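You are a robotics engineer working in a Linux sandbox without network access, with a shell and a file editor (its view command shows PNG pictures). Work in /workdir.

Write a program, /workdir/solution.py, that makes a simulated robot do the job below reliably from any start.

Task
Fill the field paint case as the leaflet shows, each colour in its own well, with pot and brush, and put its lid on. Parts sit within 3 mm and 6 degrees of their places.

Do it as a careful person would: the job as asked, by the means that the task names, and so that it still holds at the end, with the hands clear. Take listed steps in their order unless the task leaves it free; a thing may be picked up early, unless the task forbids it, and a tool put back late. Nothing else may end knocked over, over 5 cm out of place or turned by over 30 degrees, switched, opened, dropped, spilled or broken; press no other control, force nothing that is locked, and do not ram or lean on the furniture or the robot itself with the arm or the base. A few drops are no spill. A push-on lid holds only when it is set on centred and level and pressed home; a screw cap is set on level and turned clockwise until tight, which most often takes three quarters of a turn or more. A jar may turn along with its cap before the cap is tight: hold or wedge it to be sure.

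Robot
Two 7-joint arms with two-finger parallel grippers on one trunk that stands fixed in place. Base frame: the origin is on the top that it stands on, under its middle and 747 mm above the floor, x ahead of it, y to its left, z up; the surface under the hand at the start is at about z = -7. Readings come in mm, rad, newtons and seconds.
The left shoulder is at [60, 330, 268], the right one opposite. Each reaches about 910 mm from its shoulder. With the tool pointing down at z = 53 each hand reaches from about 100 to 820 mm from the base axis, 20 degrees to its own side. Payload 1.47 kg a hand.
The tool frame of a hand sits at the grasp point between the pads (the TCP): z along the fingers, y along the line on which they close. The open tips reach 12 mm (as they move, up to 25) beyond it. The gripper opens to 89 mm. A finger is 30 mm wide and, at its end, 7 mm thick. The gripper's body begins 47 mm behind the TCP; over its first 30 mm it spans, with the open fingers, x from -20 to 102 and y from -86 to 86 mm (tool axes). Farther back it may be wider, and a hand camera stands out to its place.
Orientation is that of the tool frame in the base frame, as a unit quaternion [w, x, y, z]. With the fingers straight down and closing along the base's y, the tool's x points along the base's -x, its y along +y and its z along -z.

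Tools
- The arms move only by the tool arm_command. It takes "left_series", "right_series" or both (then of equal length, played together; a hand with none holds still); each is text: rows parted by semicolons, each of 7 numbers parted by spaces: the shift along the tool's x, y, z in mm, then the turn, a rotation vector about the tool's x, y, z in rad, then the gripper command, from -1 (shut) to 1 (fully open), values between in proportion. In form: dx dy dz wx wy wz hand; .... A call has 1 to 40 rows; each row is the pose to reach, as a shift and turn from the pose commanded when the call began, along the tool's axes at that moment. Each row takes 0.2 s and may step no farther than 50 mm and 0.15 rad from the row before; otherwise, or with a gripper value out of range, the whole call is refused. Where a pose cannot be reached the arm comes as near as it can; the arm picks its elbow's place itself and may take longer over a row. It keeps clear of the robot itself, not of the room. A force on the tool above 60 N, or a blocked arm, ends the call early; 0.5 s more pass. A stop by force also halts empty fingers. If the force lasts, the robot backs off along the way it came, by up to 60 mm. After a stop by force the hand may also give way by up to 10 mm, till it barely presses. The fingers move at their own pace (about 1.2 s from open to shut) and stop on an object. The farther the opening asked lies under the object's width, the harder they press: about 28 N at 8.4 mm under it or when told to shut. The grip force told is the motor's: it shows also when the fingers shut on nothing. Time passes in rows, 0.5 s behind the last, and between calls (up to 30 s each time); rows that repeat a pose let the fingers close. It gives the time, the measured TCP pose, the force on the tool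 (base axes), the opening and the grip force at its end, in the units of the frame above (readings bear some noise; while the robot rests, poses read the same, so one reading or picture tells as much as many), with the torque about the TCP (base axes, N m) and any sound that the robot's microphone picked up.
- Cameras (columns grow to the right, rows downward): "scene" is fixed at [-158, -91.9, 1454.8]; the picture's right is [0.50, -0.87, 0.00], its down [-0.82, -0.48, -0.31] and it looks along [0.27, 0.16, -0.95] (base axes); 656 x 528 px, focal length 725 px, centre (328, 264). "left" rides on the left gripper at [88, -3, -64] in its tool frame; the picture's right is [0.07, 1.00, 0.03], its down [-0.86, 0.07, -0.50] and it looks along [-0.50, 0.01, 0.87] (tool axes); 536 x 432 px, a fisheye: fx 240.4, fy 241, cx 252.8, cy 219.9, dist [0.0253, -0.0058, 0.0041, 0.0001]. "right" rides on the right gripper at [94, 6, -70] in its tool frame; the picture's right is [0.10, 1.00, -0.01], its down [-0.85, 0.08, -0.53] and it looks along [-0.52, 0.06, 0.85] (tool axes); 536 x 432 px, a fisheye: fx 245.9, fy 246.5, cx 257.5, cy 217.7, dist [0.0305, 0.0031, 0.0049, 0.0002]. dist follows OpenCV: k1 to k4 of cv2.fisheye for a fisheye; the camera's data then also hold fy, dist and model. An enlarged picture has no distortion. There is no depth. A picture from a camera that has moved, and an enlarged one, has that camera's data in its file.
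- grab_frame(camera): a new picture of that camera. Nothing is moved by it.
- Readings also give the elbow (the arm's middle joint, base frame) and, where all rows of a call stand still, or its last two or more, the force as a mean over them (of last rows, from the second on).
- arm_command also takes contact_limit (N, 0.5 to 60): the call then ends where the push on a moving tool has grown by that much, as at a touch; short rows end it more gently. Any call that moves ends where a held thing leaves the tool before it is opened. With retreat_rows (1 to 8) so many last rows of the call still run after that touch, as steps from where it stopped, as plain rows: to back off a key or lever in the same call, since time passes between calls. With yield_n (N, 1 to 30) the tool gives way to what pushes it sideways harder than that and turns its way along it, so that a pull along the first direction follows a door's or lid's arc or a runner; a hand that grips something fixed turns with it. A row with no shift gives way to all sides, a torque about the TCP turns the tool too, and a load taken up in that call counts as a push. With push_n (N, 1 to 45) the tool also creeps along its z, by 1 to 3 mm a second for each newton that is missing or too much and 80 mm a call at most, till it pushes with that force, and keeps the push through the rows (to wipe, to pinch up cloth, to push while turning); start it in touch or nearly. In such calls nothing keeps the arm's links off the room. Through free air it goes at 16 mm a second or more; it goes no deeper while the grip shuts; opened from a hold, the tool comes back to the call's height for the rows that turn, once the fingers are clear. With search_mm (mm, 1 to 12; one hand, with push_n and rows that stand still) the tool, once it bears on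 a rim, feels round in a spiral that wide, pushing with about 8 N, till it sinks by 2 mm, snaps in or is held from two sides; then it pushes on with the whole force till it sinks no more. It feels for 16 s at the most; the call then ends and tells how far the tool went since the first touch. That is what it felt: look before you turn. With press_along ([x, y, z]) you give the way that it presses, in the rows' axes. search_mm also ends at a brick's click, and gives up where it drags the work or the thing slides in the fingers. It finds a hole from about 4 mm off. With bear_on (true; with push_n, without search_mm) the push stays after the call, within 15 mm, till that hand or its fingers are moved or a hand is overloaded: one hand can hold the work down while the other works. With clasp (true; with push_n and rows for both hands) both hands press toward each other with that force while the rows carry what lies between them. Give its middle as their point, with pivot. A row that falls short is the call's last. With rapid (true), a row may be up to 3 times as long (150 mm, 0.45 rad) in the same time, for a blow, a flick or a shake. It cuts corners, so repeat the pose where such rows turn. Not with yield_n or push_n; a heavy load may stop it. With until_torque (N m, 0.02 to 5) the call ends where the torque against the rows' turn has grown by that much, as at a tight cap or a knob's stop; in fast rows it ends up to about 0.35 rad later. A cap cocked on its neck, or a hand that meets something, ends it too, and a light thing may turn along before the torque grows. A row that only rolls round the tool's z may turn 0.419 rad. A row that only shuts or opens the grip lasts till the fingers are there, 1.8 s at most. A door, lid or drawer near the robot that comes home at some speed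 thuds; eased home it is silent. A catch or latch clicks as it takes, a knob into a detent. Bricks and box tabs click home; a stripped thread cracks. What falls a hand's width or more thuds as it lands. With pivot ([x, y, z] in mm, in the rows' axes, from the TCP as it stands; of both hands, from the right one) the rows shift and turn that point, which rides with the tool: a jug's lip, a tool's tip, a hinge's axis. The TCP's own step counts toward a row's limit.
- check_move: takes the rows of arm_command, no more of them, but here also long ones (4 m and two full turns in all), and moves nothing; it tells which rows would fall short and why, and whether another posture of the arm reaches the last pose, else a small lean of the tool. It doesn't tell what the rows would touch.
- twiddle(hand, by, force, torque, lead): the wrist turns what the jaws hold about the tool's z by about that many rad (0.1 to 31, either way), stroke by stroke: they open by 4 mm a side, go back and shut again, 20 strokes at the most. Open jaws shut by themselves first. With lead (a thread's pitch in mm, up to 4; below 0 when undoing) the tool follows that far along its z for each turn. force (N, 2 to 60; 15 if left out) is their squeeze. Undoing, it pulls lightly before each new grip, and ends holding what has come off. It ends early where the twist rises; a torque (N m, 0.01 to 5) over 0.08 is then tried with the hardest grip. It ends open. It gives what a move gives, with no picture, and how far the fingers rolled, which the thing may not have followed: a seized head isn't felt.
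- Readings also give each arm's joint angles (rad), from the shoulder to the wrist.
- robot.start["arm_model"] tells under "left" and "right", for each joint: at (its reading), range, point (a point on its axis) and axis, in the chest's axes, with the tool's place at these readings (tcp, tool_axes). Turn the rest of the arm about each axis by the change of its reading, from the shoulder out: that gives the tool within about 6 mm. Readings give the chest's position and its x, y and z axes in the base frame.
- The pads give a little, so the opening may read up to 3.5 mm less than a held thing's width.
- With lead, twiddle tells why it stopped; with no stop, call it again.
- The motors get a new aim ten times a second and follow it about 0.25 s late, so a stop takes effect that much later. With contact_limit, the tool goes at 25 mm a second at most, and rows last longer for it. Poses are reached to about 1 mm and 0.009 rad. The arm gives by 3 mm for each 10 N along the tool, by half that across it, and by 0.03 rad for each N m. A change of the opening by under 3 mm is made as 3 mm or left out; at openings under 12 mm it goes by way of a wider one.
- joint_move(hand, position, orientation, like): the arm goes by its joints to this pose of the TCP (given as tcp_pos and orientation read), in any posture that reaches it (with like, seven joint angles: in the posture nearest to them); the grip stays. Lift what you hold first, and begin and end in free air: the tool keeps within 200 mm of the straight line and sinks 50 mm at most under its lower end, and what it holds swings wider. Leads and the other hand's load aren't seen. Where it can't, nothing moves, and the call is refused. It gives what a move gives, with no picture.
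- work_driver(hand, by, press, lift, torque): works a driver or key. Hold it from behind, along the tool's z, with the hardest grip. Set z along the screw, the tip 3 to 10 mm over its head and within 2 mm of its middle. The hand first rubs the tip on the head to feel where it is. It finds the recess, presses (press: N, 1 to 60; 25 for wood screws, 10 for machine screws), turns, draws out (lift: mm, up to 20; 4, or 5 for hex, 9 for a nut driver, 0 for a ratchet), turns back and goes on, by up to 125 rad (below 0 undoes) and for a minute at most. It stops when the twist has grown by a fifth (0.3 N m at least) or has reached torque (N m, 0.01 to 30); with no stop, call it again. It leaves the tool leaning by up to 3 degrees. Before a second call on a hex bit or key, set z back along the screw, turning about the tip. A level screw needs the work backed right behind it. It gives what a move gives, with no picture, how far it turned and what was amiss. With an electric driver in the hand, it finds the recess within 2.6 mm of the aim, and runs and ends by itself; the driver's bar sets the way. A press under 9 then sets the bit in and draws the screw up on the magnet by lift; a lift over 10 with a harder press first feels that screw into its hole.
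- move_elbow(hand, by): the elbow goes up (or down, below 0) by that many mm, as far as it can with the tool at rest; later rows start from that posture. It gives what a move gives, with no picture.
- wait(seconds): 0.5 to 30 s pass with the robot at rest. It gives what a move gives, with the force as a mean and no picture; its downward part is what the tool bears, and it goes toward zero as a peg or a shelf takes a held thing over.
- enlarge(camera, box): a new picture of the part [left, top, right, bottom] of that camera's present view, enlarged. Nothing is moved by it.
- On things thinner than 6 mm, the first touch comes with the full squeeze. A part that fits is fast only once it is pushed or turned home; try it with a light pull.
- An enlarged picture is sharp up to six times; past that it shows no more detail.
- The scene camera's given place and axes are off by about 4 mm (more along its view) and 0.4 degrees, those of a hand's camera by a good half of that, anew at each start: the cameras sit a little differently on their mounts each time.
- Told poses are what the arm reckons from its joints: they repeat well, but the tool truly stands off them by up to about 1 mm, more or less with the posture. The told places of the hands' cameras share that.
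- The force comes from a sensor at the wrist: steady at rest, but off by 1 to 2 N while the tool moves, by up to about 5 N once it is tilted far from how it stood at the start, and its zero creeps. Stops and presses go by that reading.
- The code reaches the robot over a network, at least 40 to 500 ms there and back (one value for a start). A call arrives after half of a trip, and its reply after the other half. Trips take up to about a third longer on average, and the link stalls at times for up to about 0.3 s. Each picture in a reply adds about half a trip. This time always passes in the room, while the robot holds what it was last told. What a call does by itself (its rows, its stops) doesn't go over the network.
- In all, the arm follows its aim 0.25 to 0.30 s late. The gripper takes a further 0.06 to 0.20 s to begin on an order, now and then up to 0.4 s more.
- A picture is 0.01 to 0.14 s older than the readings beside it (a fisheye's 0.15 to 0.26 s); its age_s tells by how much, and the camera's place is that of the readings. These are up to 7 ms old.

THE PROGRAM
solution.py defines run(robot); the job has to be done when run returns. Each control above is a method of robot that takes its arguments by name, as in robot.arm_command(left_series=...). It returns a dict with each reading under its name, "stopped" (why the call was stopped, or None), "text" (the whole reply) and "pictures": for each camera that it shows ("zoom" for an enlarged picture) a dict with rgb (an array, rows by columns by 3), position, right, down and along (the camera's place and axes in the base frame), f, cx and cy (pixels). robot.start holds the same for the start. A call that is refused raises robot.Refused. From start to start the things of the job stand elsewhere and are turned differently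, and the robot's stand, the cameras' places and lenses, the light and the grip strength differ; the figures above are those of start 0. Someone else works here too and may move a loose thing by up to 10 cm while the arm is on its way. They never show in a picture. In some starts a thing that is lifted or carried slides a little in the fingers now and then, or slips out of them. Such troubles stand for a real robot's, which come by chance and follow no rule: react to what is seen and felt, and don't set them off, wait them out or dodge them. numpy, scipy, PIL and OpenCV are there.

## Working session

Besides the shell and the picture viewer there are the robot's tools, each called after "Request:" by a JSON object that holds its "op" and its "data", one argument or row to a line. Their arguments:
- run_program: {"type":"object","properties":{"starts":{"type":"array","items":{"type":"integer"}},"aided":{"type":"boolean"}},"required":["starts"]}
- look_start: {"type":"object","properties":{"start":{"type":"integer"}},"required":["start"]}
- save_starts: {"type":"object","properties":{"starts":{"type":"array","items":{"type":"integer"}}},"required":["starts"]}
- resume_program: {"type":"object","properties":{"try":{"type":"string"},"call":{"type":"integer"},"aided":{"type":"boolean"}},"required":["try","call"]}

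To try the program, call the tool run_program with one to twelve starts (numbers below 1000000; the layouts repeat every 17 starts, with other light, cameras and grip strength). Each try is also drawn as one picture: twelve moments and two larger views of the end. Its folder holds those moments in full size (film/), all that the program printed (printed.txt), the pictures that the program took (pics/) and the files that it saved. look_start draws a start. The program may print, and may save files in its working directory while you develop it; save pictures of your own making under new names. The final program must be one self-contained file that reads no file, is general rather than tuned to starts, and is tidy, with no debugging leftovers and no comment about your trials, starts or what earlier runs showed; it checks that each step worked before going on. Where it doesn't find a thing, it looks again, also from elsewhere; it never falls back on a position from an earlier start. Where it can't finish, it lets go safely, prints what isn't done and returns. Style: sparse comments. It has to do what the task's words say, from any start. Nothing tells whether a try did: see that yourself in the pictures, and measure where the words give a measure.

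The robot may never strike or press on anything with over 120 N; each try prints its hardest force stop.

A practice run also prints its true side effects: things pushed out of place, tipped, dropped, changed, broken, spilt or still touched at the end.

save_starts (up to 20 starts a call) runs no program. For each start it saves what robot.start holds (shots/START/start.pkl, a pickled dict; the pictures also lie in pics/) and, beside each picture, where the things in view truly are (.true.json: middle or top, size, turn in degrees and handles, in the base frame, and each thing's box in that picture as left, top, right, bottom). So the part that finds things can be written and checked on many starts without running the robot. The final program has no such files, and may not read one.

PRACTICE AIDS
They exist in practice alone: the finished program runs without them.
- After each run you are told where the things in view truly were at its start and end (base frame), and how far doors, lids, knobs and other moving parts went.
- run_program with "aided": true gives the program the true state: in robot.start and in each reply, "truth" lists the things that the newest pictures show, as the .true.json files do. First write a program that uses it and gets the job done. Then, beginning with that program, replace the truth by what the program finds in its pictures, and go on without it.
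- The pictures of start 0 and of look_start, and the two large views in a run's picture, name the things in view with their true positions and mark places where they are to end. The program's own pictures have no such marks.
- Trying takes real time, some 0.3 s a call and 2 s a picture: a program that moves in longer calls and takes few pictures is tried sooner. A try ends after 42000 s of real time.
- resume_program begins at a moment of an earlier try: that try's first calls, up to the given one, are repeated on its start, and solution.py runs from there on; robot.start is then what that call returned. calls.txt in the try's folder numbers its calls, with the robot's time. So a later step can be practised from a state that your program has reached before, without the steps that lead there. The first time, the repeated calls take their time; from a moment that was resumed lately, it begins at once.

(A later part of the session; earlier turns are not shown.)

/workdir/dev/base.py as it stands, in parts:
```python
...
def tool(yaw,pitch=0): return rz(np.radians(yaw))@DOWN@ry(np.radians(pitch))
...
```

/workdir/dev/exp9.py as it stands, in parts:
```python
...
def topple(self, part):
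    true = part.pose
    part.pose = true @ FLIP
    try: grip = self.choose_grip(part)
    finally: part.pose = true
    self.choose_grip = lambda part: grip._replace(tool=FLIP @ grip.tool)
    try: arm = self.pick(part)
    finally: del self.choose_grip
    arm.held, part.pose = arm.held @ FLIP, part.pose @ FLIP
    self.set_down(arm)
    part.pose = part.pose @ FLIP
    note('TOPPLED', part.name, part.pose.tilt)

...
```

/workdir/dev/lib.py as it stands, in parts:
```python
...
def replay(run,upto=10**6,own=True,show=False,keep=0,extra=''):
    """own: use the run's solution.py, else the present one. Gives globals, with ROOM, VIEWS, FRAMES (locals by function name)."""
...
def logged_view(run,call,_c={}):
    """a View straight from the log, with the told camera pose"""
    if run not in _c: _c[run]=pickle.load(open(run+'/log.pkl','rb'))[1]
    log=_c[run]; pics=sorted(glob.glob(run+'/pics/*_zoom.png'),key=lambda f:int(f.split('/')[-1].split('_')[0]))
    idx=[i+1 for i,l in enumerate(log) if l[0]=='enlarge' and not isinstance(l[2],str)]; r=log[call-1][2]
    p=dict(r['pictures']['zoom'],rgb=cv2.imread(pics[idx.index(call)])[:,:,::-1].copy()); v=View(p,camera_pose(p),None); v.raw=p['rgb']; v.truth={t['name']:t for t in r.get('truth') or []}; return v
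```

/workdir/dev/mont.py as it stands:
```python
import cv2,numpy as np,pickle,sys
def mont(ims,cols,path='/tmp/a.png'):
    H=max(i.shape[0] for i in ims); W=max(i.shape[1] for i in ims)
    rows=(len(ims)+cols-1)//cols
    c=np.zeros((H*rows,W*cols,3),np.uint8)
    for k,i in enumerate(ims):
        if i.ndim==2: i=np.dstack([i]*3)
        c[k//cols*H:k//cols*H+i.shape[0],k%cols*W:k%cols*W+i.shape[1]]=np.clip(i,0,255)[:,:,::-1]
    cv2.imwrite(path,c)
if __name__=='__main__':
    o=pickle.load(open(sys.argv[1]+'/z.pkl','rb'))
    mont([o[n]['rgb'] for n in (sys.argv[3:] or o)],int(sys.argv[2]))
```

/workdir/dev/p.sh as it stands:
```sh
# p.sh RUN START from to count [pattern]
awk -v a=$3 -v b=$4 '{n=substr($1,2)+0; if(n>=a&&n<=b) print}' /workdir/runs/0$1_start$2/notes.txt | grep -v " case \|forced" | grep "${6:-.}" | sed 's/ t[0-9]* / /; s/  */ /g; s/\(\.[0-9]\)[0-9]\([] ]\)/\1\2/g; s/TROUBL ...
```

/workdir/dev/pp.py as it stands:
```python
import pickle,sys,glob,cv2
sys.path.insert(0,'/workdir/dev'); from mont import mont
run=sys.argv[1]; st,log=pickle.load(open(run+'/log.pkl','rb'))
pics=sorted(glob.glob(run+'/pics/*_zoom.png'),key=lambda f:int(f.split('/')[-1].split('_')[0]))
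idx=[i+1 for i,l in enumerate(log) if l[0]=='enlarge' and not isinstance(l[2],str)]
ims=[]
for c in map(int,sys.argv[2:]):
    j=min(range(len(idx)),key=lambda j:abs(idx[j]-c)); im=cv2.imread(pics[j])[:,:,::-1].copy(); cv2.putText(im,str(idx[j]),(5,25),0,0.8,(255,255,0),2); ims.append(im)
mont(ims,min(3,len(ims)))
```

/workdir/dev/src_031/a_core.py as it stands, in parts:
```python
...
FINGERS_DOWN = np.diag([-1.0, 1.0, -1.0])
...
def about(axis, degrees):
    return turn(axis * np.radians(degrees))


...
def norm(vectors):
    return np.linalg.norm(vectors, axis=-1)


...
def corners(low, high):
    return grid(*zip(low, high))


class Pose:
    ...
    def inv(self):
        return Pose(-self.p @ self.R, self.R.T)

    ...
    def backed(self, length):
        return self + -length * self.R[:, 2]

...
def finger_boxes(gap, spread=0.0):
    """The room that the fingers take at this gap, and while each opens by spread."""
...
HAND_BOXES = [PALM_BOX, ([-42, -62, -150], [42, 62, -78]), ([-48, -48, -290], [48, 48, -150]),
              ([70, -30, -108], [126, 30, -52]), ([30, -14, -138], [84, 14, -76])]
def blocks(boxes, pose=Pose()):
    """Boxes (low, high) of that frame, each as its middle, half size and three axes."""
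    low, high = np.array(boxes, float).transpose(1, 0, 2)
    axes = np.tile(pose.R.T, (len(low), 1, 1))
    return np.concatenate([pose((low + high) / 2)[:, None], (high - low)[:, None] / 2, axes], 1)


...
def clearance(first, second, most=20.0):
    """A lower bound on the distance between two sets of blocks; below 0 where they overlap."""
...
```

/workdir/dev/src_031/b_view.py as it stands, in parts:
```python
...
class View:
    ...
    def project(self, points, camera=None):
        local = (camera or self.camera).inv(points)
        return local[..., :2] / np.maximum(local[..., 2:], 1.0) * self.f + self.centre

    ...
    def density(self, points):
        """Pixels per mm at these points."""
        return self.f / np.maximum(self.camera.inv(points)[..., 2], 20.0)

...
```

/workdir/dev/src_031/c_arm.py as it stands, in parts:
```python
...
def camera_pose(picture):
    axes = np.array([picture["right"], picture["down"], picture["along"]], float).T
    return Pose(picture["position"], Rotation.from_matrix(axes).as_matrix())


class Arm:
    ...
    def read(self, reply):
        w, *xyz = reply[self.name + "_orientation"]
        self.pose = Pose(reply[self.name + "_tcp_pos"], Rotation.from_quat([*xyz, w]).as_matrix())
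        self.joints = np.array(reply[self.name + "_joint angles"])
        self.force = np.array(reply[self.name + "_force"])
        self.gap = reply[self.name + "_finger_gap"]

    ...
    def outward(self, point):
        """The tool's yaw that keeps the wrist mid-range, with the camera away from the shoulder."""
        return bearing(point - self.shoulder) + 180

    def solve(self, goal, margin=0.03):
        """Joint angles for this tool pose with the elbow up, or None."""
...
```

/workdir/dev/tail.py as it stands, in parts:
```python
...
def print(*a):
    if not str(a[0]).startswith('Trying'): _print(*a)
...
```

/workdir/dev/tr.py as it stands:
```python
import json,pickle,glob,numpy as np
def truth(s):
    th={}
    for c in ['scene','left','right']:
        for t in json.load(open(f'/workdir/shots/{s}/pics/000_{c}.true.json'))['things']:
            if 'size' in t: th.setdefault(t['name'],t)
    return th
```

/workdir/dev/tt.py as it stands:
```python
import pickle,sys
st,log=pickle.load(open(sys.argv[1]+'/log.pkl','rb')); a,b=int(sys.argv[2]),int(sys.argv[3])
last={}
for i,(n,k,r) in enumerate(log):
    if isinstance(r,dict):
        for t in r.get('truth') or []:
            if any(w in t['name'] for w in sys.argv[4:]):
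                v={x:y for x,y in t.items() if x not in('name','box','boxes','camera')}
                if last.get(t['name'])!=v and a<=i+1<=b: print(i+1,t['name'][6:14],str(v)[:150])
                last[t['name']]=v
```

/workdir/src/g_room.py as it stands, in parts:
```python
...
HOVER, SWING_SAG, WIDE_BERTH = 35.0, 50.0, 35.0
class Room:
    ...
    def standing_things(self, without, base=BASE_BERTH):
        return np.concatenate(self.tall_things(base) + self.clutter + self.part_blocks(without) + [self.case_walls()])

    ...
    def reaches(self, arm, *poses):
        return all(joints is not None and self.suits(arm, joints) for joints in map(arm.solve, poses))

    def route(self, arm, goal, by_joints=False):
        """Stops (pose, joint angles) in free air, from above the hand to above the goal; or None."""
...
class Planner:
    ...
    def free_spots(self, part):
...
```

```bash
cd /workdir && sh dev/p.sh 33 3 353 366 20; sh dev/p.sh 33 3 417 430 20;  sh dev/p.sh 33 3 554 900 60 "TOPP\|stopover\|T \|TROUB\|SEATED\|cross\|grip"; sh dev/p.sh 33 7 160 900 80 "TOPP\|stopover\|T \|TROUB\|SEATED\|cross\|grip"
```

```text
#353 exam pan 4 [205.5 262.7 10.9] 0.8 0.6 [-1.5 0.6 0.7 0. -0.7 -0.3]
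#357 gap 32.3 [ 0. -0.5 0.4]
#359 CHECK right hand would fall short: row 1 (row 1: the arm would meet the other arm; short by 22.0 mm and 1.204 rad; no cl
#359 T there is no place to set the pan 4 down
#364 held pan 4 0.3 [-13.3 0. -4. 1.1 -35.6 1. ] 32.30
#365 CHECK right hand would fall short: row 1 (row 1: the arm would meet the other arm; short by 58.0 mm and 0.977 rad; no cl
#365 T there is no place to set the pan 4 down

#417 CHECK right hand would fall short: row 1 (row 1: the arm would meet the other arm; short by 58.0 mm and 0.977 rad; no cl
#417 T there is no place to set the pan 4 down
#419 CHECK right hand would fall short: row 1 (row 1: the arm would meet the other arm; short by 58.0 mm and 0.977 rad; no cl
#429 grip pan 7 left 10.6 32.4 8.0 [ -4.7 0. -24.7 31.3 -0. 177.3]

#554 T the left hand met something
#566 grip pan 7 right 26.5 32.4 8.0 [ 0. 0. -23.2 0. 0. 0. ]
#576 T the right hand met something
#588 grip pan 7 left 30.3 32.4 8.0 [ 0. 0. -23.2 0. 0. 0. ]
#597 T the left hand met something
#609 grip pan 7 right 33.7 32.4 8.0 [ 0. 0. -23.2 -0. -0. -180. ]
#619 T the right hand met something
#634 grip pan 7 right 12.9 32.4 8.0 [ 12. 0. -21. 0. 0. 0.]
#644 T the right hand met something
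#655 grip pan 7 left 12.9 21.0 8.0 [ -0. 4. -21.5 0. 0. 90. ]
#671 stopover [275.2 192.2 32.3] 180.0 0.17
#672 T the left hand met something
#679 stopover [275.3 192.1 32.5] 180.0 0.26
#680 T the left hand met something
#687 stopover [275.3 192.1 32.5] 180.0 0.30
#688 T the left hand met something
#695 stopover [275.3 192.1 32.5] 180.0 0.29
#696 T the left hand met something
#703 stopover [275.3 192.1 32.5] 180.0 0.32
#704 T the left hand met something
#709 stopover [275.3 192.1 32.5] 180.0 0.32
#720 grip pan 9 right 15.3 32.4 8.0 [ 3.8 -0. -24.7 31.3 -0. 177.3]
#737 stopover [236.8 257.3 14.8] 116.0 96.00
#738 T the right hand met something
#748 stopover [236.7 257.4 16.3] 118.0 90.50
#749 T the right hand met something
#757 stopover [452.8 -59.2 22.9] 124.0 89.53
#776 cross pan 9 0.5 0.7 [446.5 -81.1 14.6] 91.7 True
#778 grip pan 9 right 7.0 32.4 8.0 [-18.7 0. -3.3 0. 80. 0. ]
#794 stopover [455.0 -91.1 27.7] 130.0 30.42
#810 grip pan 9 left 6.4 32.4 8.0 [ 0. 0. -23.2 -0. -0. -180. ]
#840 SEATED pan 9 [ 0.2 0.1 0.4 -0. 0. 1.3]

#177 grip pan 1 left 26.9 20.5 5.0 [ 0. -9.2 -25.2 -15.7 -15.7 -89. ]
#192 stopover [427.1 249.9 35.8] 116.0 96.00
#197 TOPPLED pan 1 83.93
#206 grip pan 1 left 16.3 20.5 8.0 [ -0. -18.7 3.3 -76.6 -76.6 -64.3]
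#224 stopover [406.5 230.7 32.9] 130.0 30.00
#229 TOPPLED pan 1 149.98
#247 cross pan 1 0.6 0.8 [415.6 228.4 13.6] 178.4 True
#249 grip pan 1 left 12.8 31.7 8.0 [ -4.6 0. 24.3 0. 160. 0. ]
#267 T there is no place to set the pan 1 down
#273 T there is no place to set the pan 1 down
#279 T there is no place to set the pan 1 down
#285 T there is no place to set the pan 1 down
#291 T there is no place to set the pan 1 down
#297 T there is no place to set the pan 1 down
#303 T there is no place to set the pan 1 down
#309 T there is no place to set the pan 1 down
#315 T there is no place to set the pan 1 down
#321 T there is no place to set the pan 1 down
#327 T there is no place to set the pan 1 down
#333 T there is no place to set the pan 1 down
#339 T there is no place to set the pan 1 down
#345 T there is no place to set the pan 1 down
#355 grip pan 2 left 14.9 31.7 5.0 [ -4.8 0. -24.8 31.3 -0. 177.3]
#373 stopover [498.5 280.5 25.8] 116.0 96.00
#378 TOPPLED pan 2 84.09
#387 grip pan 2 left 12.0 31.7 8.0 [-20.7 0. 6.9 0. 130. 0. ]
#401 stopover [493.4 264.0 34.2] 160.0 30.00
#406 TOPPLED pan 2 150.10
#418 cross pan 2 0.7 0.6 [483.1 265.4 13.2] 178.1 True
#420 grip pan 2 left 12.7 31.7 8.0 [ -4.8 0. 24.8 0. 160. 0. ]
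#438 stopover [498.9 281.1 27.5] 116.0 97.63
#452 grip pan 2 left 10.7 31.7 8.0 [ 0. 0. -23.3 -0. -0. -180. ]
#479 SEATED pan 2 [ 0.6 0.4 0.4 0. -0. 0.1]
#489 grip pan 5 left 22.0 31.7 8.0 [-13.3 0. -24.8 31.3 -0. 177.3]
#508 stopover [482.6 289.2 34.4 ] 116.0 96.00
#513 TOPPLED pan 5 83.86
#526 cross pan 5 0.6 0.8 [479.7 267.1 17.3] 91.7 True
#528 grip pan 5 left 9.1 31.7 8.0 [-19.3 0. -3.4 0. 80. 0. ]
#544 stopover [464.8 268.4 30.8] 130.0 29.83
#558 grip pan 5 left 9.6 31.7 8.0 [ 0. 0. -23.3 0. 0. 0. ]
#585 SEATED pan 5 [-0.1 -0.3 0.2 -0. -0. 0.6]
#587 grip pan 6 left 11.6 31.7 8.0 [ -4.8 0. -24.8 31.3 -0. 177.3]
#606 stopover [498.6 280.5 25.9] 116.0 96.00
#611 TOPPLED pan 6 84.33
#620 grip pan 6 left 12.1 31.7 8.0 [-20.6 0. 6.9 0. 130. 0. ]
#634 stopover [493.3 264.0 34.2] 160.0 30.00
#639 TOPPLED pan 6 150.10
#652 cross pan 6 0.7 0.6 [479.6 266.5 15.7] 179.3 True
#689 cross pan 6 0.8 0.6 [278.8 247.0 15.1] 0.7 True
#707 cross pan 6 0.5 0.4 [379.4 57.6 31.9] 99.9 False
#740 cross pan 6 0.7 0.8 [424.8 339.4 11.8] 1.0 True
#744 cross pan 6 0.7 0.6 [426.2 338.3 15.9] 2.7 False
#754 cross pan 6 0.8 0.9 [278.1 248.6 14.3 ] 0.8 True
```

```bash
cd /workdir && python3 dev/tt.py runs/033_start3 350 720 pink teal\ paint | cut -c1-130 | awk 'NR%1==0' | head -40; python3 dev/pp.py runs/033_start3 447 464 475; sh dev/p.sh 33 7 262 274 20
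```

```text
358 pink pai {'centre': [206.0, 263.0, 45.0], 'size': [21.0, 33.0, 12.0], 'yaw': -130.0, 'tilt': 0, 'foot_top_z': [39.0, 51.0]}
359 pink pai {'centre': [206.0, 263.0, 46.0], 'size': [21.0, 33.0, 12.0], 'yaw': -130.0, 'tilt': 0, 'foot_top_z': [40.0, 52.0]}
360 pink pai {'centre': [206.0, 263.0, 45.0], 'size': [21.0, 33.0, 12.0], 'yaw': -130.0, 'tilt': 0, 'foot_top_z': [39.0, 51.0]}
362 pink pai {'centre': [242.0, 197.0, 93.0], 'size': [21.0, 33.0, 12.0], 'yaw': -130.0, 'tilt': 0, 'foot_top_z': [87.0, 99.0]}
363 pink pai {'centre': [242.0, 198.0, 93.0], 'size': [21.0, 33.0, 12.0], 'yaw': -130.0, 'tilt': 0, 'foot_top_z': [87.0, 99.0]}
420 pink pai {'centre': [242.0, 198.0, 22.0], 'size': [21.0, 33.0, 12.0], 'yaw': -130.0, 'tilt': 0, 'foot_top_z': [16.0, 28.0]}
421 pink pai {'centre': [250.0, 206.0, 15.0], 'size': [21.0, 33.0, 12.0], 'yaw': -140.0, 'tilt': 90, 'foot_top_z': [4.0, 25.0]}
439 pink pai {'centre': [251.0, 206.0, 15.0], 'size': [21.0, 33.0, 12.0], 'yaw': 19.0, 'tilt': 90, 'foot_top_z': [4.0, 25.0]}
440 pink pai {'centre': [251.0, 206.0, 15.0], 'size': [21.0, 33.0, 12.0], 'yaw': -152.0, 'tilt': 90, 'foot_top_z': [4.0, 25.0]}
441 pink pai {'centre': [251.0, 206.0, 15.0], 'size': [21.0, 33.0, 12.0], 'yaw': -151.0, 'tilt': 90, 'foot_top_z': [4.0, 25.0]}
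467 pink pai {'centre': [251.0, 206.0, 15.0], 'size': [21.0, 33.0, 12.0], 'yaw': -48.0, 'tilt': 90, 'foot_top_z': [4.0, 25.0]}
468 pink pai {'centre': [251.0, 206.0, 15.0], 'size': [21.0, 33.0, 12.0], 'yaw': -177.0, 'tilt': 90, 'foot_top_z': [4.0, 25.0]}
469 pink pai {'centre': [251.0, 206.0, 15.0], 'size': [21.0, 33.0, 12.0], 'yaw': -151.0, 'tilt': 90, 'foot_top_z': [4.0, 25.0]}
489 pink pai {'centre': [251.0, 206.0, 14.0], 'size': [21.0, 33.0, 12.0], 'yaw': -137.0, 'tilt': 90, 'foot_top_z': [4.0, 25.0]}
490 pink pai {'centre': [251.0, 206.0, 15.0], 'size': [21.0, 33.0, 12.0], 'yaw': -136.0, 'tilt': 90, 'foot_top_z': [4.0, 25.0]}
491 pink pai {'centre': [251.0, 206.0, 15.0], 'size': [21.0, 33.0, 12.0], 'yaw': -151.0, 'tilt': 90, 'foot_top_z': [4.0, 25.0]}
511 pink pai {'centre': [251.0, 206.0, 15.0], 'size': [21.0, 33.0, 12.0], 'yaw': -176.0, 'tilt': 90, 'foot_top_z': [4.0, 25.0]}
512 pink pai {'centre': [251.0, 206.0, 15.0], 'size': [21.0, 33.0, 12.0], 'yaw': -165.0, 'tilt': 90, 'foot_top_z': [4.0, 25.0]}
513 pink pai {'centre': [251.0, 206.0, 15.0], 'size': [21.0, 33.0, 12.0], 'yaw': -151.0, 'tilt': 90, 'foot_top_z': [4.0, 25.0]}
532 pink pai {'centre': [251.0, 206.0, 15.0], 'size': [21.0, 33.0, 12.0], 'yaw': -138.0, 'tilt': 90, 'foot_top_z': [4.0, 25.0]}
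533 pink pai {'centre': [251.0, 206.0, 15.0], 'size': [21.0, 33.0, 12.0], 'yaw': -156.0, 'tilt': 90, 'foot_top_z': [4.0, 25.0]}
554 pink pai {'centre': [251.0, 206.0, 15.0], 'size': [21.0, 33.0, 12.0], 'yaw': -138.0, 'tilt': 90, 'foot_top_z': [4.0, 25.0]}
555 pink pai {'centre': [251.0, 206.0, 15.0], 'size': [21.0, 33.0, 12.0], 'yaw': -165.0, 'tilt': 90, 'foot_top_z': [4.0, 25.0]}
556 pink pai {'centre': [251.0, 206.0, 15.0], 'size': [21.0, 33.0, 12.0], 'yaw': -151.0, 'tilt': 90, 'foot_top_z': [4.0, 25.0]}
576 pink pai {'centre': [251.0, 206.0, 15.0], 'size': [21.0, 33.0, 12.0], 'yaw': -139.0, 'tilt': 90, 'foot_top_z': [4.0, 25.0]}
577 pink pai {'centre': [251.0, 206.0, 15.0], 'size': [21.0, 33.0, 12.0], 'yaw': 41.0, 'tilt': 90, 'foot_top_z': [4.0, 25.0]}
578 pink pai {'centre': [251.0, 206.0, 15.0], 'size': [21.0, 33.0, 12.0], 'yaw': -151.0, 'tilt': 90, 'foot_top_z': [4.0, 25.0]}
597 pink pai {'centre': [251.0, 206.0, 14.0], 'size': [21.0, 33.0, 12.0], 'yaw': 41.0, 'tilt': 90, 'foot_top_z': [4.0, 25.0]}
598 pink pai {'centre': [251.0, 206.0, 15.0], 'size': [21.0, 33.0, 12.0], 'yaw': -138.0, 'tilt': 90, 'foot_top_z': [4.0, 25.0]}
599 pink pai {'centre': [251.0, 206.0, 15.0], 'size': [21.0, 33.0, 12.0], 'yaw': -152.0, 'tilt': 90, 'foot_top_z': [4.0, 25.0]}
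619 pink pai {'centre': [251.0, 206.0, 14.0], 'size': [21.0, 33.0, 12.0], 'yaw': 42.0, 'tilt': 90, 'foot_top_z': [4.0, 25.0]}
620 pink pai {'centre': [251.0, 206.0, 15.0], 'size': [21.0, 33.0, 12.0], 'yaw': 42.0, 'tilt': 90, 'foot_top_z': [4.0, 25.0]}
621 pink pai {'centre': [251.0, 206.0, 15.0], 'size': [21.0, 33.0, 12.0], 'yaw': -151.0, 'tilt': 90, 'foot_top_z': [4.0, 25.0]}
644 pink pai {'centre': [251.0, 206.0, 15.0], 'size': [21.0, 33.0, 12.0], 'yaw': -152.0, 'tilt': 90, 'foot_top_z': [4.0, 25.0]}
645 pink pai {'centre': [251.0, 206.0, 15.0], 'size': [21.0, 33.0, 12.0], 'yaw': -176.0, 'tilt': 90, 'foot_top_z': [4.0, 25.0]}
646 pink pai {'centre': [251.0, 206.0, 15.0], 'size': [21.0, 33.0, 12.0], 'yaw': -165.0, 'tilt': 90, 'foot_top_z': [4.0, 25.0]}
647 pink pai {'centre': [251.0, 206.0, 15.0], 'size': [21.0, 33.0, 12.0], 'yaw': -151.0, 'tilt': 90, 'foot_top_z': [4.0, 25.0]}
664 pink pai {'centre': [252.0, 206.0, 15.0], 'size': [21.0, 33.0, 12.0], 'yaw': -152.0, 'tilt': 90, 'foot_top_z': [4.0, 25.0]}
665 pink pai {'centre': [252.0, 206.0, 15.0], 'size': [21.0, 33.0, 12.0], 'yaw': -151.0, 'tilt': 90, 'foot_top_z': [4.0, 25.0]}
665 teal pai {'centre': [225.0, 184.0, 10.0], 'size': [21.0, 33.0, 12.0], 'yaw': -78.0, 'tilt': 0, 'foot_top_z': [4.0, 16.0]}
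#262 held pan 1 0.5 [-0.2 -0.2 0.1 1. -1.7 1.9] 31.50
#264 CHECK left hand would fall short: row 32, 33, 34, 35, 36 (row 32: joint 7 at its end (1 is at the shoulder); short by 2.
#267 REFUSED joint_move it found no way there; nothing moved
#267 T there is no place to set the pan 1 down
#270 held pan 1 0.6 [ 0.6 -0.1 -0.3 0.1 0.3 0.2] 31.50
#272 CHECK left hand would fall short: row 32, 33, 34, 35, 36 (row 32: joint 7 at its end (1 is at the shoulder); short by 1.
#273 REFUSED joint_move it found no way there; nothing moved
#273 T there is no place to set the pan 1 down
```

```bash
cd /workdir && cat dev/lib.py; cat dev/plan_test.py
```

```text
import glob,sys,pickle
sys.path.insert(0,'/workdir/dev')
from mont import mont
from tr import truth
exec(''.join(open(f).read() for f in sorted(glob.glob('/workdir/src/*.py'))))
np.set_printoptions(precision=2,suppress=True,linewidth=170)
class Fake:
    Refused=KeyError
    def __init__(s,n): s.start=pickle.load(open(f'/workdir/shots/{n}/start.pkl','rb'))
def load_view(k):
    v=View(k,Pose(*k['cam']),Pose(*k['tool'])); v.hidden=np.unpackbits(k['hidden'])[:v.hidden.size].reshape(v.hidden.shape).copy(); v.tag=k['tag']; v.raw=k['rgb']; v.arm=k['arm']; return v
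class End(BaseException): pass
class Replay:
    """feeds a run's recorded replies; VIEWS[call] = View"""
    class Refused(Exception): pass
    def __init__(s,run,upto=10**6):
        s.run=run; s.start,s.log=pickle.load(open(run+'/log.pkl','rb')); s.n=0; s.upto=upto
        s.pics=iter(sorted(glob.glob(run+'/pics/*_zoom.png'),key=lambda f:int(f.split('/')[-1].split('_')[0])))
    def __getattr__(s,name):
        def f(**k):
            if s.n>=min(len(s.log),s.upto): raise End('end')
            n,k0,r=s.log[s.n]; s.n+=1
            if n!=name: raise End(f'diverged at {s.n}: {n} vs {name}')
            if isinstance(r,str): raise s.Refused(r)
            if name=='enlarge': r=dict(r,pictures={'zoom':dict(r['pictures']['zoom'],rgb=cv2.imread(next(s.pics))[:,:,::-1].copy())})
            return r
        return f
def replay(run,upto=10**6,own=True,show=False,keep=0,extra=''):
    """own: use the run's solution.py, else the present one. Gives globals, with ROOM, VIEWS, FRAMES (locals by function name)."""
    text=open(run+'/solution.py' if own else '/workdir/solution.py').read().split('# ---- dev recorder')[0]
    R=Replay(run,upto); G={'VIEWS':{}}; exec(compile(text+extra,'sol','exec'),G)
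    G['Job'].finish=lambda s:0
    G['rel']=rel; G['note']=lambda *a: show and print('#%d'%R.n,*['%.2f'%v if isinstance(v,float) else v for v in a])
    init=G['View'].__init__; rinit=G['Room'].__init__
    def i2(self,p,*a):
        init(self,p,*a); self.raw=p['rgb']
        if R.n>=keep: G['VIEWS'][R.n]=self
    def r2(self,*a): rinit(self,*a); G['ROOM']=self
    G['View'].__init__=i2; G['Room'].__init__=r2
    try: G['run'](R)
    except End as e:
        print(e); tb=e.__traceback__; G['FRAMES']={}
        while tb: G['FRAMES'][tb.tb_frame.f_code.co_name]=dict(tb.tb_frame.f_locals); tb=tb.tb_next
    return G
def rel(a, b):
    d = a.inv @ b; return np.r_[d.p, np.degrees(turn_vector(d.R))].round(1)
def draw(v,outline=None,pose=None,reach=0.5):
    im=v.raw.copy(); im[v.hidden>0]//=2
    if outline:
        for q in v.project(pose(outline.visible(pose.inv(v.camera.p))[0])): cv2.circle(im,(int(q[0]*16),int(q[1]*16)),12,(255,0,0),-1,shift=4)
        for q in outline.match(v,pose,reach)[1]: cv2.circle(im,(int(q[0]*16),int(q[1]*16)),12,(0,255,0),-1,shift=4)
    return im
def logged_view(run,call,_c={}):
    """a View straight from the log, with the told camera pose"""
    if run not in _c: _c[run]=pickle.load(open(run+'/log.pkl','rb'))[1]
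    log=_c[run]; pics=sorted(glob.glob(run+'/pics/*_zoom.png'),key=lambda f:int(f.split('/')[-1].split('_')[0]))
    idx=[i+1 for i,l in enumerate(log) if l[0]=='enlarge' and not isinstance(l[2],str)]; r=log[call-1][2]
    p=dict(r['pictures']['zoom'],rgb=cv2.imread(pics[idx.index(call)])[:,:,::-1].copy()); v=View(p,camera_pose(p),None); v.raw=p['rgb']; v.truth={t['name']:t for t in r.get('truth') or []}; return v
exec(open('/workdir/dev/lib.py').read())
import time
def note(*a): pass
NAMES='yellow orange red pink purple blue teal green beige brown grey black'.split()
CASES={0:(281,46,-91),1:(286,306,-94),10:(306,130,-102),11:(280,40,-93),12:(278,-48,-80),13:(326,-90,-79),14:(305,348,-91)}
def make(n):
    T={}
    for k in range(n,37,17): T={**truth(k),**T}
    room=Room([Arm(Fake(n),k) for k in ('right','left')]); lid=T['paint case lid']; s=room.scale=lid['size'][0]/246
    room.board_top=lid['foot_top_z'][0]; room.table_top=room.board_top-10.5*s
    if n in CASES: x,y,a=CASES[n]; room.case=Pose([x,y,0]).spun(a)
    elif 'field paint case' in T: room.case=Pose(T['field paint case']['centre']).spun(T['field paint case']['yaw'])
    elif 'paint work board' in T: room.case=Pose(T['paint work board']['centre']).spun(T['paint work board']['yaw'])@Pose([-33*s,-66*s,0])
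    else: room.case=Pose(T['paint case leaflet']['centre']).spun(T['paint case leaflet']['yaw'])@Pose([-33*s,-337,0])
    room.case=room.case.at_height(room.board_top+8.7*s); room.board=room.case@Pose(np.array([33,66,-8.7])*s); room.leaflet=room.case@Pose([168,264,26],about(X,60))
    room.parts=[Pan(k,s,None) for k in range(12)]+[Brush(s,True),Pot(s),Lid(s)]
    for p,name in zip(room.parts,[f'large {c} paint pan' for c in NAMES]+['red travel brush','steel water pot','paint case lid']):
        if name not in T: continue
        t=T[name]; p.pose=Pose(t['centre']).spun(t['yaw']); p.lost=False; p.t=t
        if t['tilt']>80: p.pose=p.pose@Pose(R=about(Y,90))
        if 'brush' not in name: p.pose=p.pose+(room.floor(p.pose.p)-p.pose(corners(p.low,p.high))[:,2].min())*Z
        if 5<t['tilt']<80: p.pose=p.pose.at_height(room.board_top+6)
    return room
def go(room,a,goal):
    r=room.route(a,goal,not a.part); a.aim=goal; a.joints=a.solve(goal); return '' if r else 'NOROUTE'
if __name__=='__main__':
  for n in map(int,sys.argv[1:]):
    room=make(n); pl=Planner(room); out=[]; t0=time.time()
    for p in room.parts:
        txt=''
        for k in range(3):
            if p.lost: break
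            g=next(pl.grips_for(p),None)
            if g is None: txt+='NONE%s'%p.pose.p.round(); break
            txt+=g.arm.name[0]+'%d'%g.cost
            a=g.arm; txt+=go(room,a,(p.pose@g.tool).backed(HOVER)); a.part,a.held,a.gap=p,g.tool.inv,g.width; a.aim=p.pose@g.tool+HOVER*Z; a.joints=a.solve(a.aim)
            if a.joints is None: txt+='NOLIFT'; a.joints=a.solve(p.pose@g.tool)
            st=pl.seating(g.arm,p,p.like(g.tool.inv,Pose(R=FINGERS_DOWN)) if isinstance(p,Brush) else g.tool.inv,g.width)
            if st: txt+=go(room,a,room.case@st[1]@a.held.inv+HOVER*Z); a.part=None; a.gap=56; break
            tool=next(pl.stopovers(g.arm,p,g.tool.inv,g.width)); txt+='(%d,%d lean%d)>'%(*p.pose.p[:2],180-(p.pose@g.tool).tilt)
            txt+=go(room,a,tool+45*Z); a.part=None; a.gap=56
            p.pose=(tool@g.tool.inv).levelled().at_height(room.board_top-p.low[2])
        p.seated=True; p.lost=False; out.append(txt)
    print(n,*out,'%.0fs'%(time.time()-t0),flush=True)
```

```bash
cd /workdir && cat > /tmp/t.py <<'EOF'
exec(open('/workdir/dev/lib.py').read())
for run,n in (('runs/033_start7',262),('runs/033_start3',358)):
    G=replay(run,n,keep=9999); F=G['FRAMES']; room=G['ROOM']; job=F['set_down']['self']; arm=F['set_down']['arm']; part=arm.part; held=arm.held
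    P=G['Pose']; hand=finger_boxes(arm.width,6.0)+HAND_BOXES; things=room.standing_things(part)
    spots=list(job.planner.free_spots(part)); print(len(spots), arm.name, [tuple(s[:2].round().astype(int).tolist()) for s in spots])
    for pitch in (64,60,56,52,48):
        c=Counter()
        for spot,yaw in itertools.product(spots,range(-150,151,30)):
            lying=P(spot,about(Z,arm.outward(spot)+yaw))@P(R=FINGERS_DOWN@about(Y,pitch)@held.R)
            lying+=(spot[2]-lying(corners(part.low,part.high))[:,2].min())*Z; tool=lying@held.inv
            if norm((spot-arm.shoulder)[:2])<250: c['near']+=1
            elif clearance(blocks(hand,tool),things)<=6: c['clear']+=1
            elif any(arm.solve(t) is None for t in (tool,tool+45*Z,tool.backed(HOVER))): c['ik']+=1
            elif not room.reaches(arm,tool,tool+45*Z,tool.backed(HOVER)): c['suits']+=1
            elif not room.route(arm,tool+45*Z): c['route']+=1
            else: c['ok%d'%yaw]+=1
        print(pitch,dict(c))
EOF
python3 /tmp/t.py
```

```text
end
8 left [(420, 227), (430, 276), (479, 266), (427, -4), (417, -53), (407, -102), (246, -147), (236, -196)]
64 {'clear': 83, 'ik': 2, 'ok-120': 1, 'ok-60': 1, 'ok60': 1}
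60 {'clear': 65, 'ok-120': 2, 'ok-90': 2, 'ik': 14, 'ok-60': 3, 'ok60': 2}
56 {'clear': 58, 'ok-120': 2, 'ok-90': 3, 'ok-60': 4, 'ik': 14, 'ok60': 3, 'ok90': 2, 'ok120': 1, 'suits': 1}
52 {'clear': 44, 'ok-120': 2, 'ok-90': 4, 'ok-60': 7, 'ik': 13, 'suits': 4, 'ok60': 5, 'ok90': 3, 'ok120': 2, 'ok-30': 2, 'ok30': 2}
48 {'ik': 11, 'ok-120': 4, 'ok-90': 4, 'ok-60': 7, 'ok-30': 4, 'ok30': 6, 'ok60': 5, 'ok90': 3, 'clear': 38, 'ok120': 4, 'ok0': 2}
end
10 right [(210, 260), (259, 268), (297, 199), (329, 306), (378, 315), (430, 19), (439, -30), (447, -79), (301, -257), (310, -306)]
64 {'clear': 98, 'ik': 10, 'ok60': 1, 'ok-120': 1}
60 {'clear': 84, 'ok30': 2, 'ok90': 1, 'ik': 18, 'ok-30': 2, 'ok-60': 1, 'ok60': 1, 'ok-120': 1}
56 {'clear': 72, 'suits': 2, 'ok30': 2, 'ok60': 4, 'ok90': 2, 'ik': 24, 'ok-30': 2, 'ok-60': 1, 'ok-120': 1}
52 {'clear': 60, 'ok-30': 4, 'suits': 3, 'ok30': 3, 'ok60': 4, 'ok90': 3, 'ik': 30, 'ok-60': 1, 'ok-120': 2}
48 {'clear': 52, 'ok-30': 6, 'ok0': 3, 'ok30': 5, 'ok60': 6, 'ok90': 7, 'ik': 23, 'ok-60': 3, 'ok-150': 1, 'ok-120': 2, 'ok-90': 2}
```

```bash
cd /workdir && for d in runs/02[2-7]_* runs/031_*; do awk -v d=$d '/ grip /{p=$4" "$5} /TROUBLE.*(left the tool|slipped out)/{printf "%s:%s; ", d, p}' $d/notes.txt; done | sed 's/runs\///g'; echo; ls -d runs/02[2-7]_* runs/031_* | wc -l
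```

```text
024_start15:pan 3; 024_start15:pan 4; 024_start15:lid right; 024_start16:pan 5; 026_start26:pan 2; 026_start26:pan 12; 026_start27:pan 1; 026_start31:pan 4; 026_start32:pan 4; 027_start35:pot left; 031_start41:pan 4; 031_start41:pan 4; 031_start41:pan 4; 031_start44:pot left; 031_start44:pot left; 
48
```

```bash
cd /workdir && cat > /tmp/t.py <<'EOF'
exec(open('/workdir/dev/lib.py').read())
out=[]
for run in sorted(glob.glob('runs/02[89]_*')+glob.glob('runs/030_*')):
    try: st,log=pickle.load(open(run+'/log.pkl','rb'))
    except Exception as e: print(run,e); continue
    calls=[]
    for i,(n,k,r) in enumerate(log):
        if n=='enlarge' and isinstance(r,dict):
            for t in r.get('truth') or []:
                if 'pot' in t['name'] and t['tilt']>40:
                    p=r['pictures']['zoom']; cam=camera_pose(p); l=cam.inv(t['centre']); u=l[:2]/l[2]*p['f']
                    if abs(u).max()<230: calls.append((i+1,t['tilt'],round(l[2]),tuple(t['centre'])))
    print(run,len(calls),[c[:3] for c in calls[:14]],{c[3] for c in calls})
    out+=[(run,*c) for c in calls]
pickle.dump(out,open('/tmp/pots.pkl','wb'))
EOF
python3 /tmp/t.py
```

```text
runs/028_start12 0 [] set()
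runs/028_start3 0 [] set()
runs/028_start5 0 [] set()
runs/028_start8 97 [(3647, 55, 212), (3668, 90, 158), (3677, 90, 157), (3702, 90, 151), (3711, 90, 150), (3794, 90, 163), (3803, 90, 163), (3810, 90, 314), (3814, 90, 267), (3826, 90, 319), (3873, 90, 294), (3963, 90, 308), (3969, 90, 292), (3984, 90, 307)] {(409.0, 44.0, 25.0), (423.0, 41.0, 24.0)}
runs/029_start12 0 [] set()
runs/029_start3 0 [] set()
runs/029_start5 0 [] set()
runs/029_start8 50 [(1112, 61, 325), (1116, 61, 267), (1128, 61, 325), (1174, 61, 293), (1183, 61, 205), (1191, 61, 159), (1198, 61, 199), (1206, 61, 199), (1214, 61, 160), (1221, 61, 201), (1229, 61, 202), (1237, 61, 157), (1244, 61, 200), (1252, 61, 199)] {(411.0, 62.0, 25.0)}
runs/030_start10 0 [] set()
runs/030_start15 6 [(377, 180, 274), (434, 180, 302), (441, 180, 298), (471, 180, 348), (510, 180, 682), (607, 180, 429)] {(401.0, 33.0, 17.0)}
runs/030_start4 0 [] set()
runs/030_start6 0 [] set()
```

```bash
cd /workdir && cat > /tmp/t.py <<'EOF'
exec(open('/workdir/dev/lib.py').read())
ims=[]
for run,c in (('028_start8',3668),('028_start8',3702),('028_start8',3810),('029_start8',1191),('030_start15',377),('030_start15',441),('030_start15',354),('029_start8',1183)):
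    v=logged_view('runs/'+run,c); t=v.truth['steel water pot']; q=v.project(np.array(t['centre'])); r=int(40*v.density(np.array(t['centre'])))
    im=cv2.getRectSubPix(v.raw,(2*r,2*r),tuple(q)); ims.append(cv2.resize(im,(300,300),interpolation=cv2.INTER_CUBIC))
mont(ims,4)
EOF
python3 /tmp/t.py
```

```text
(no output)
```

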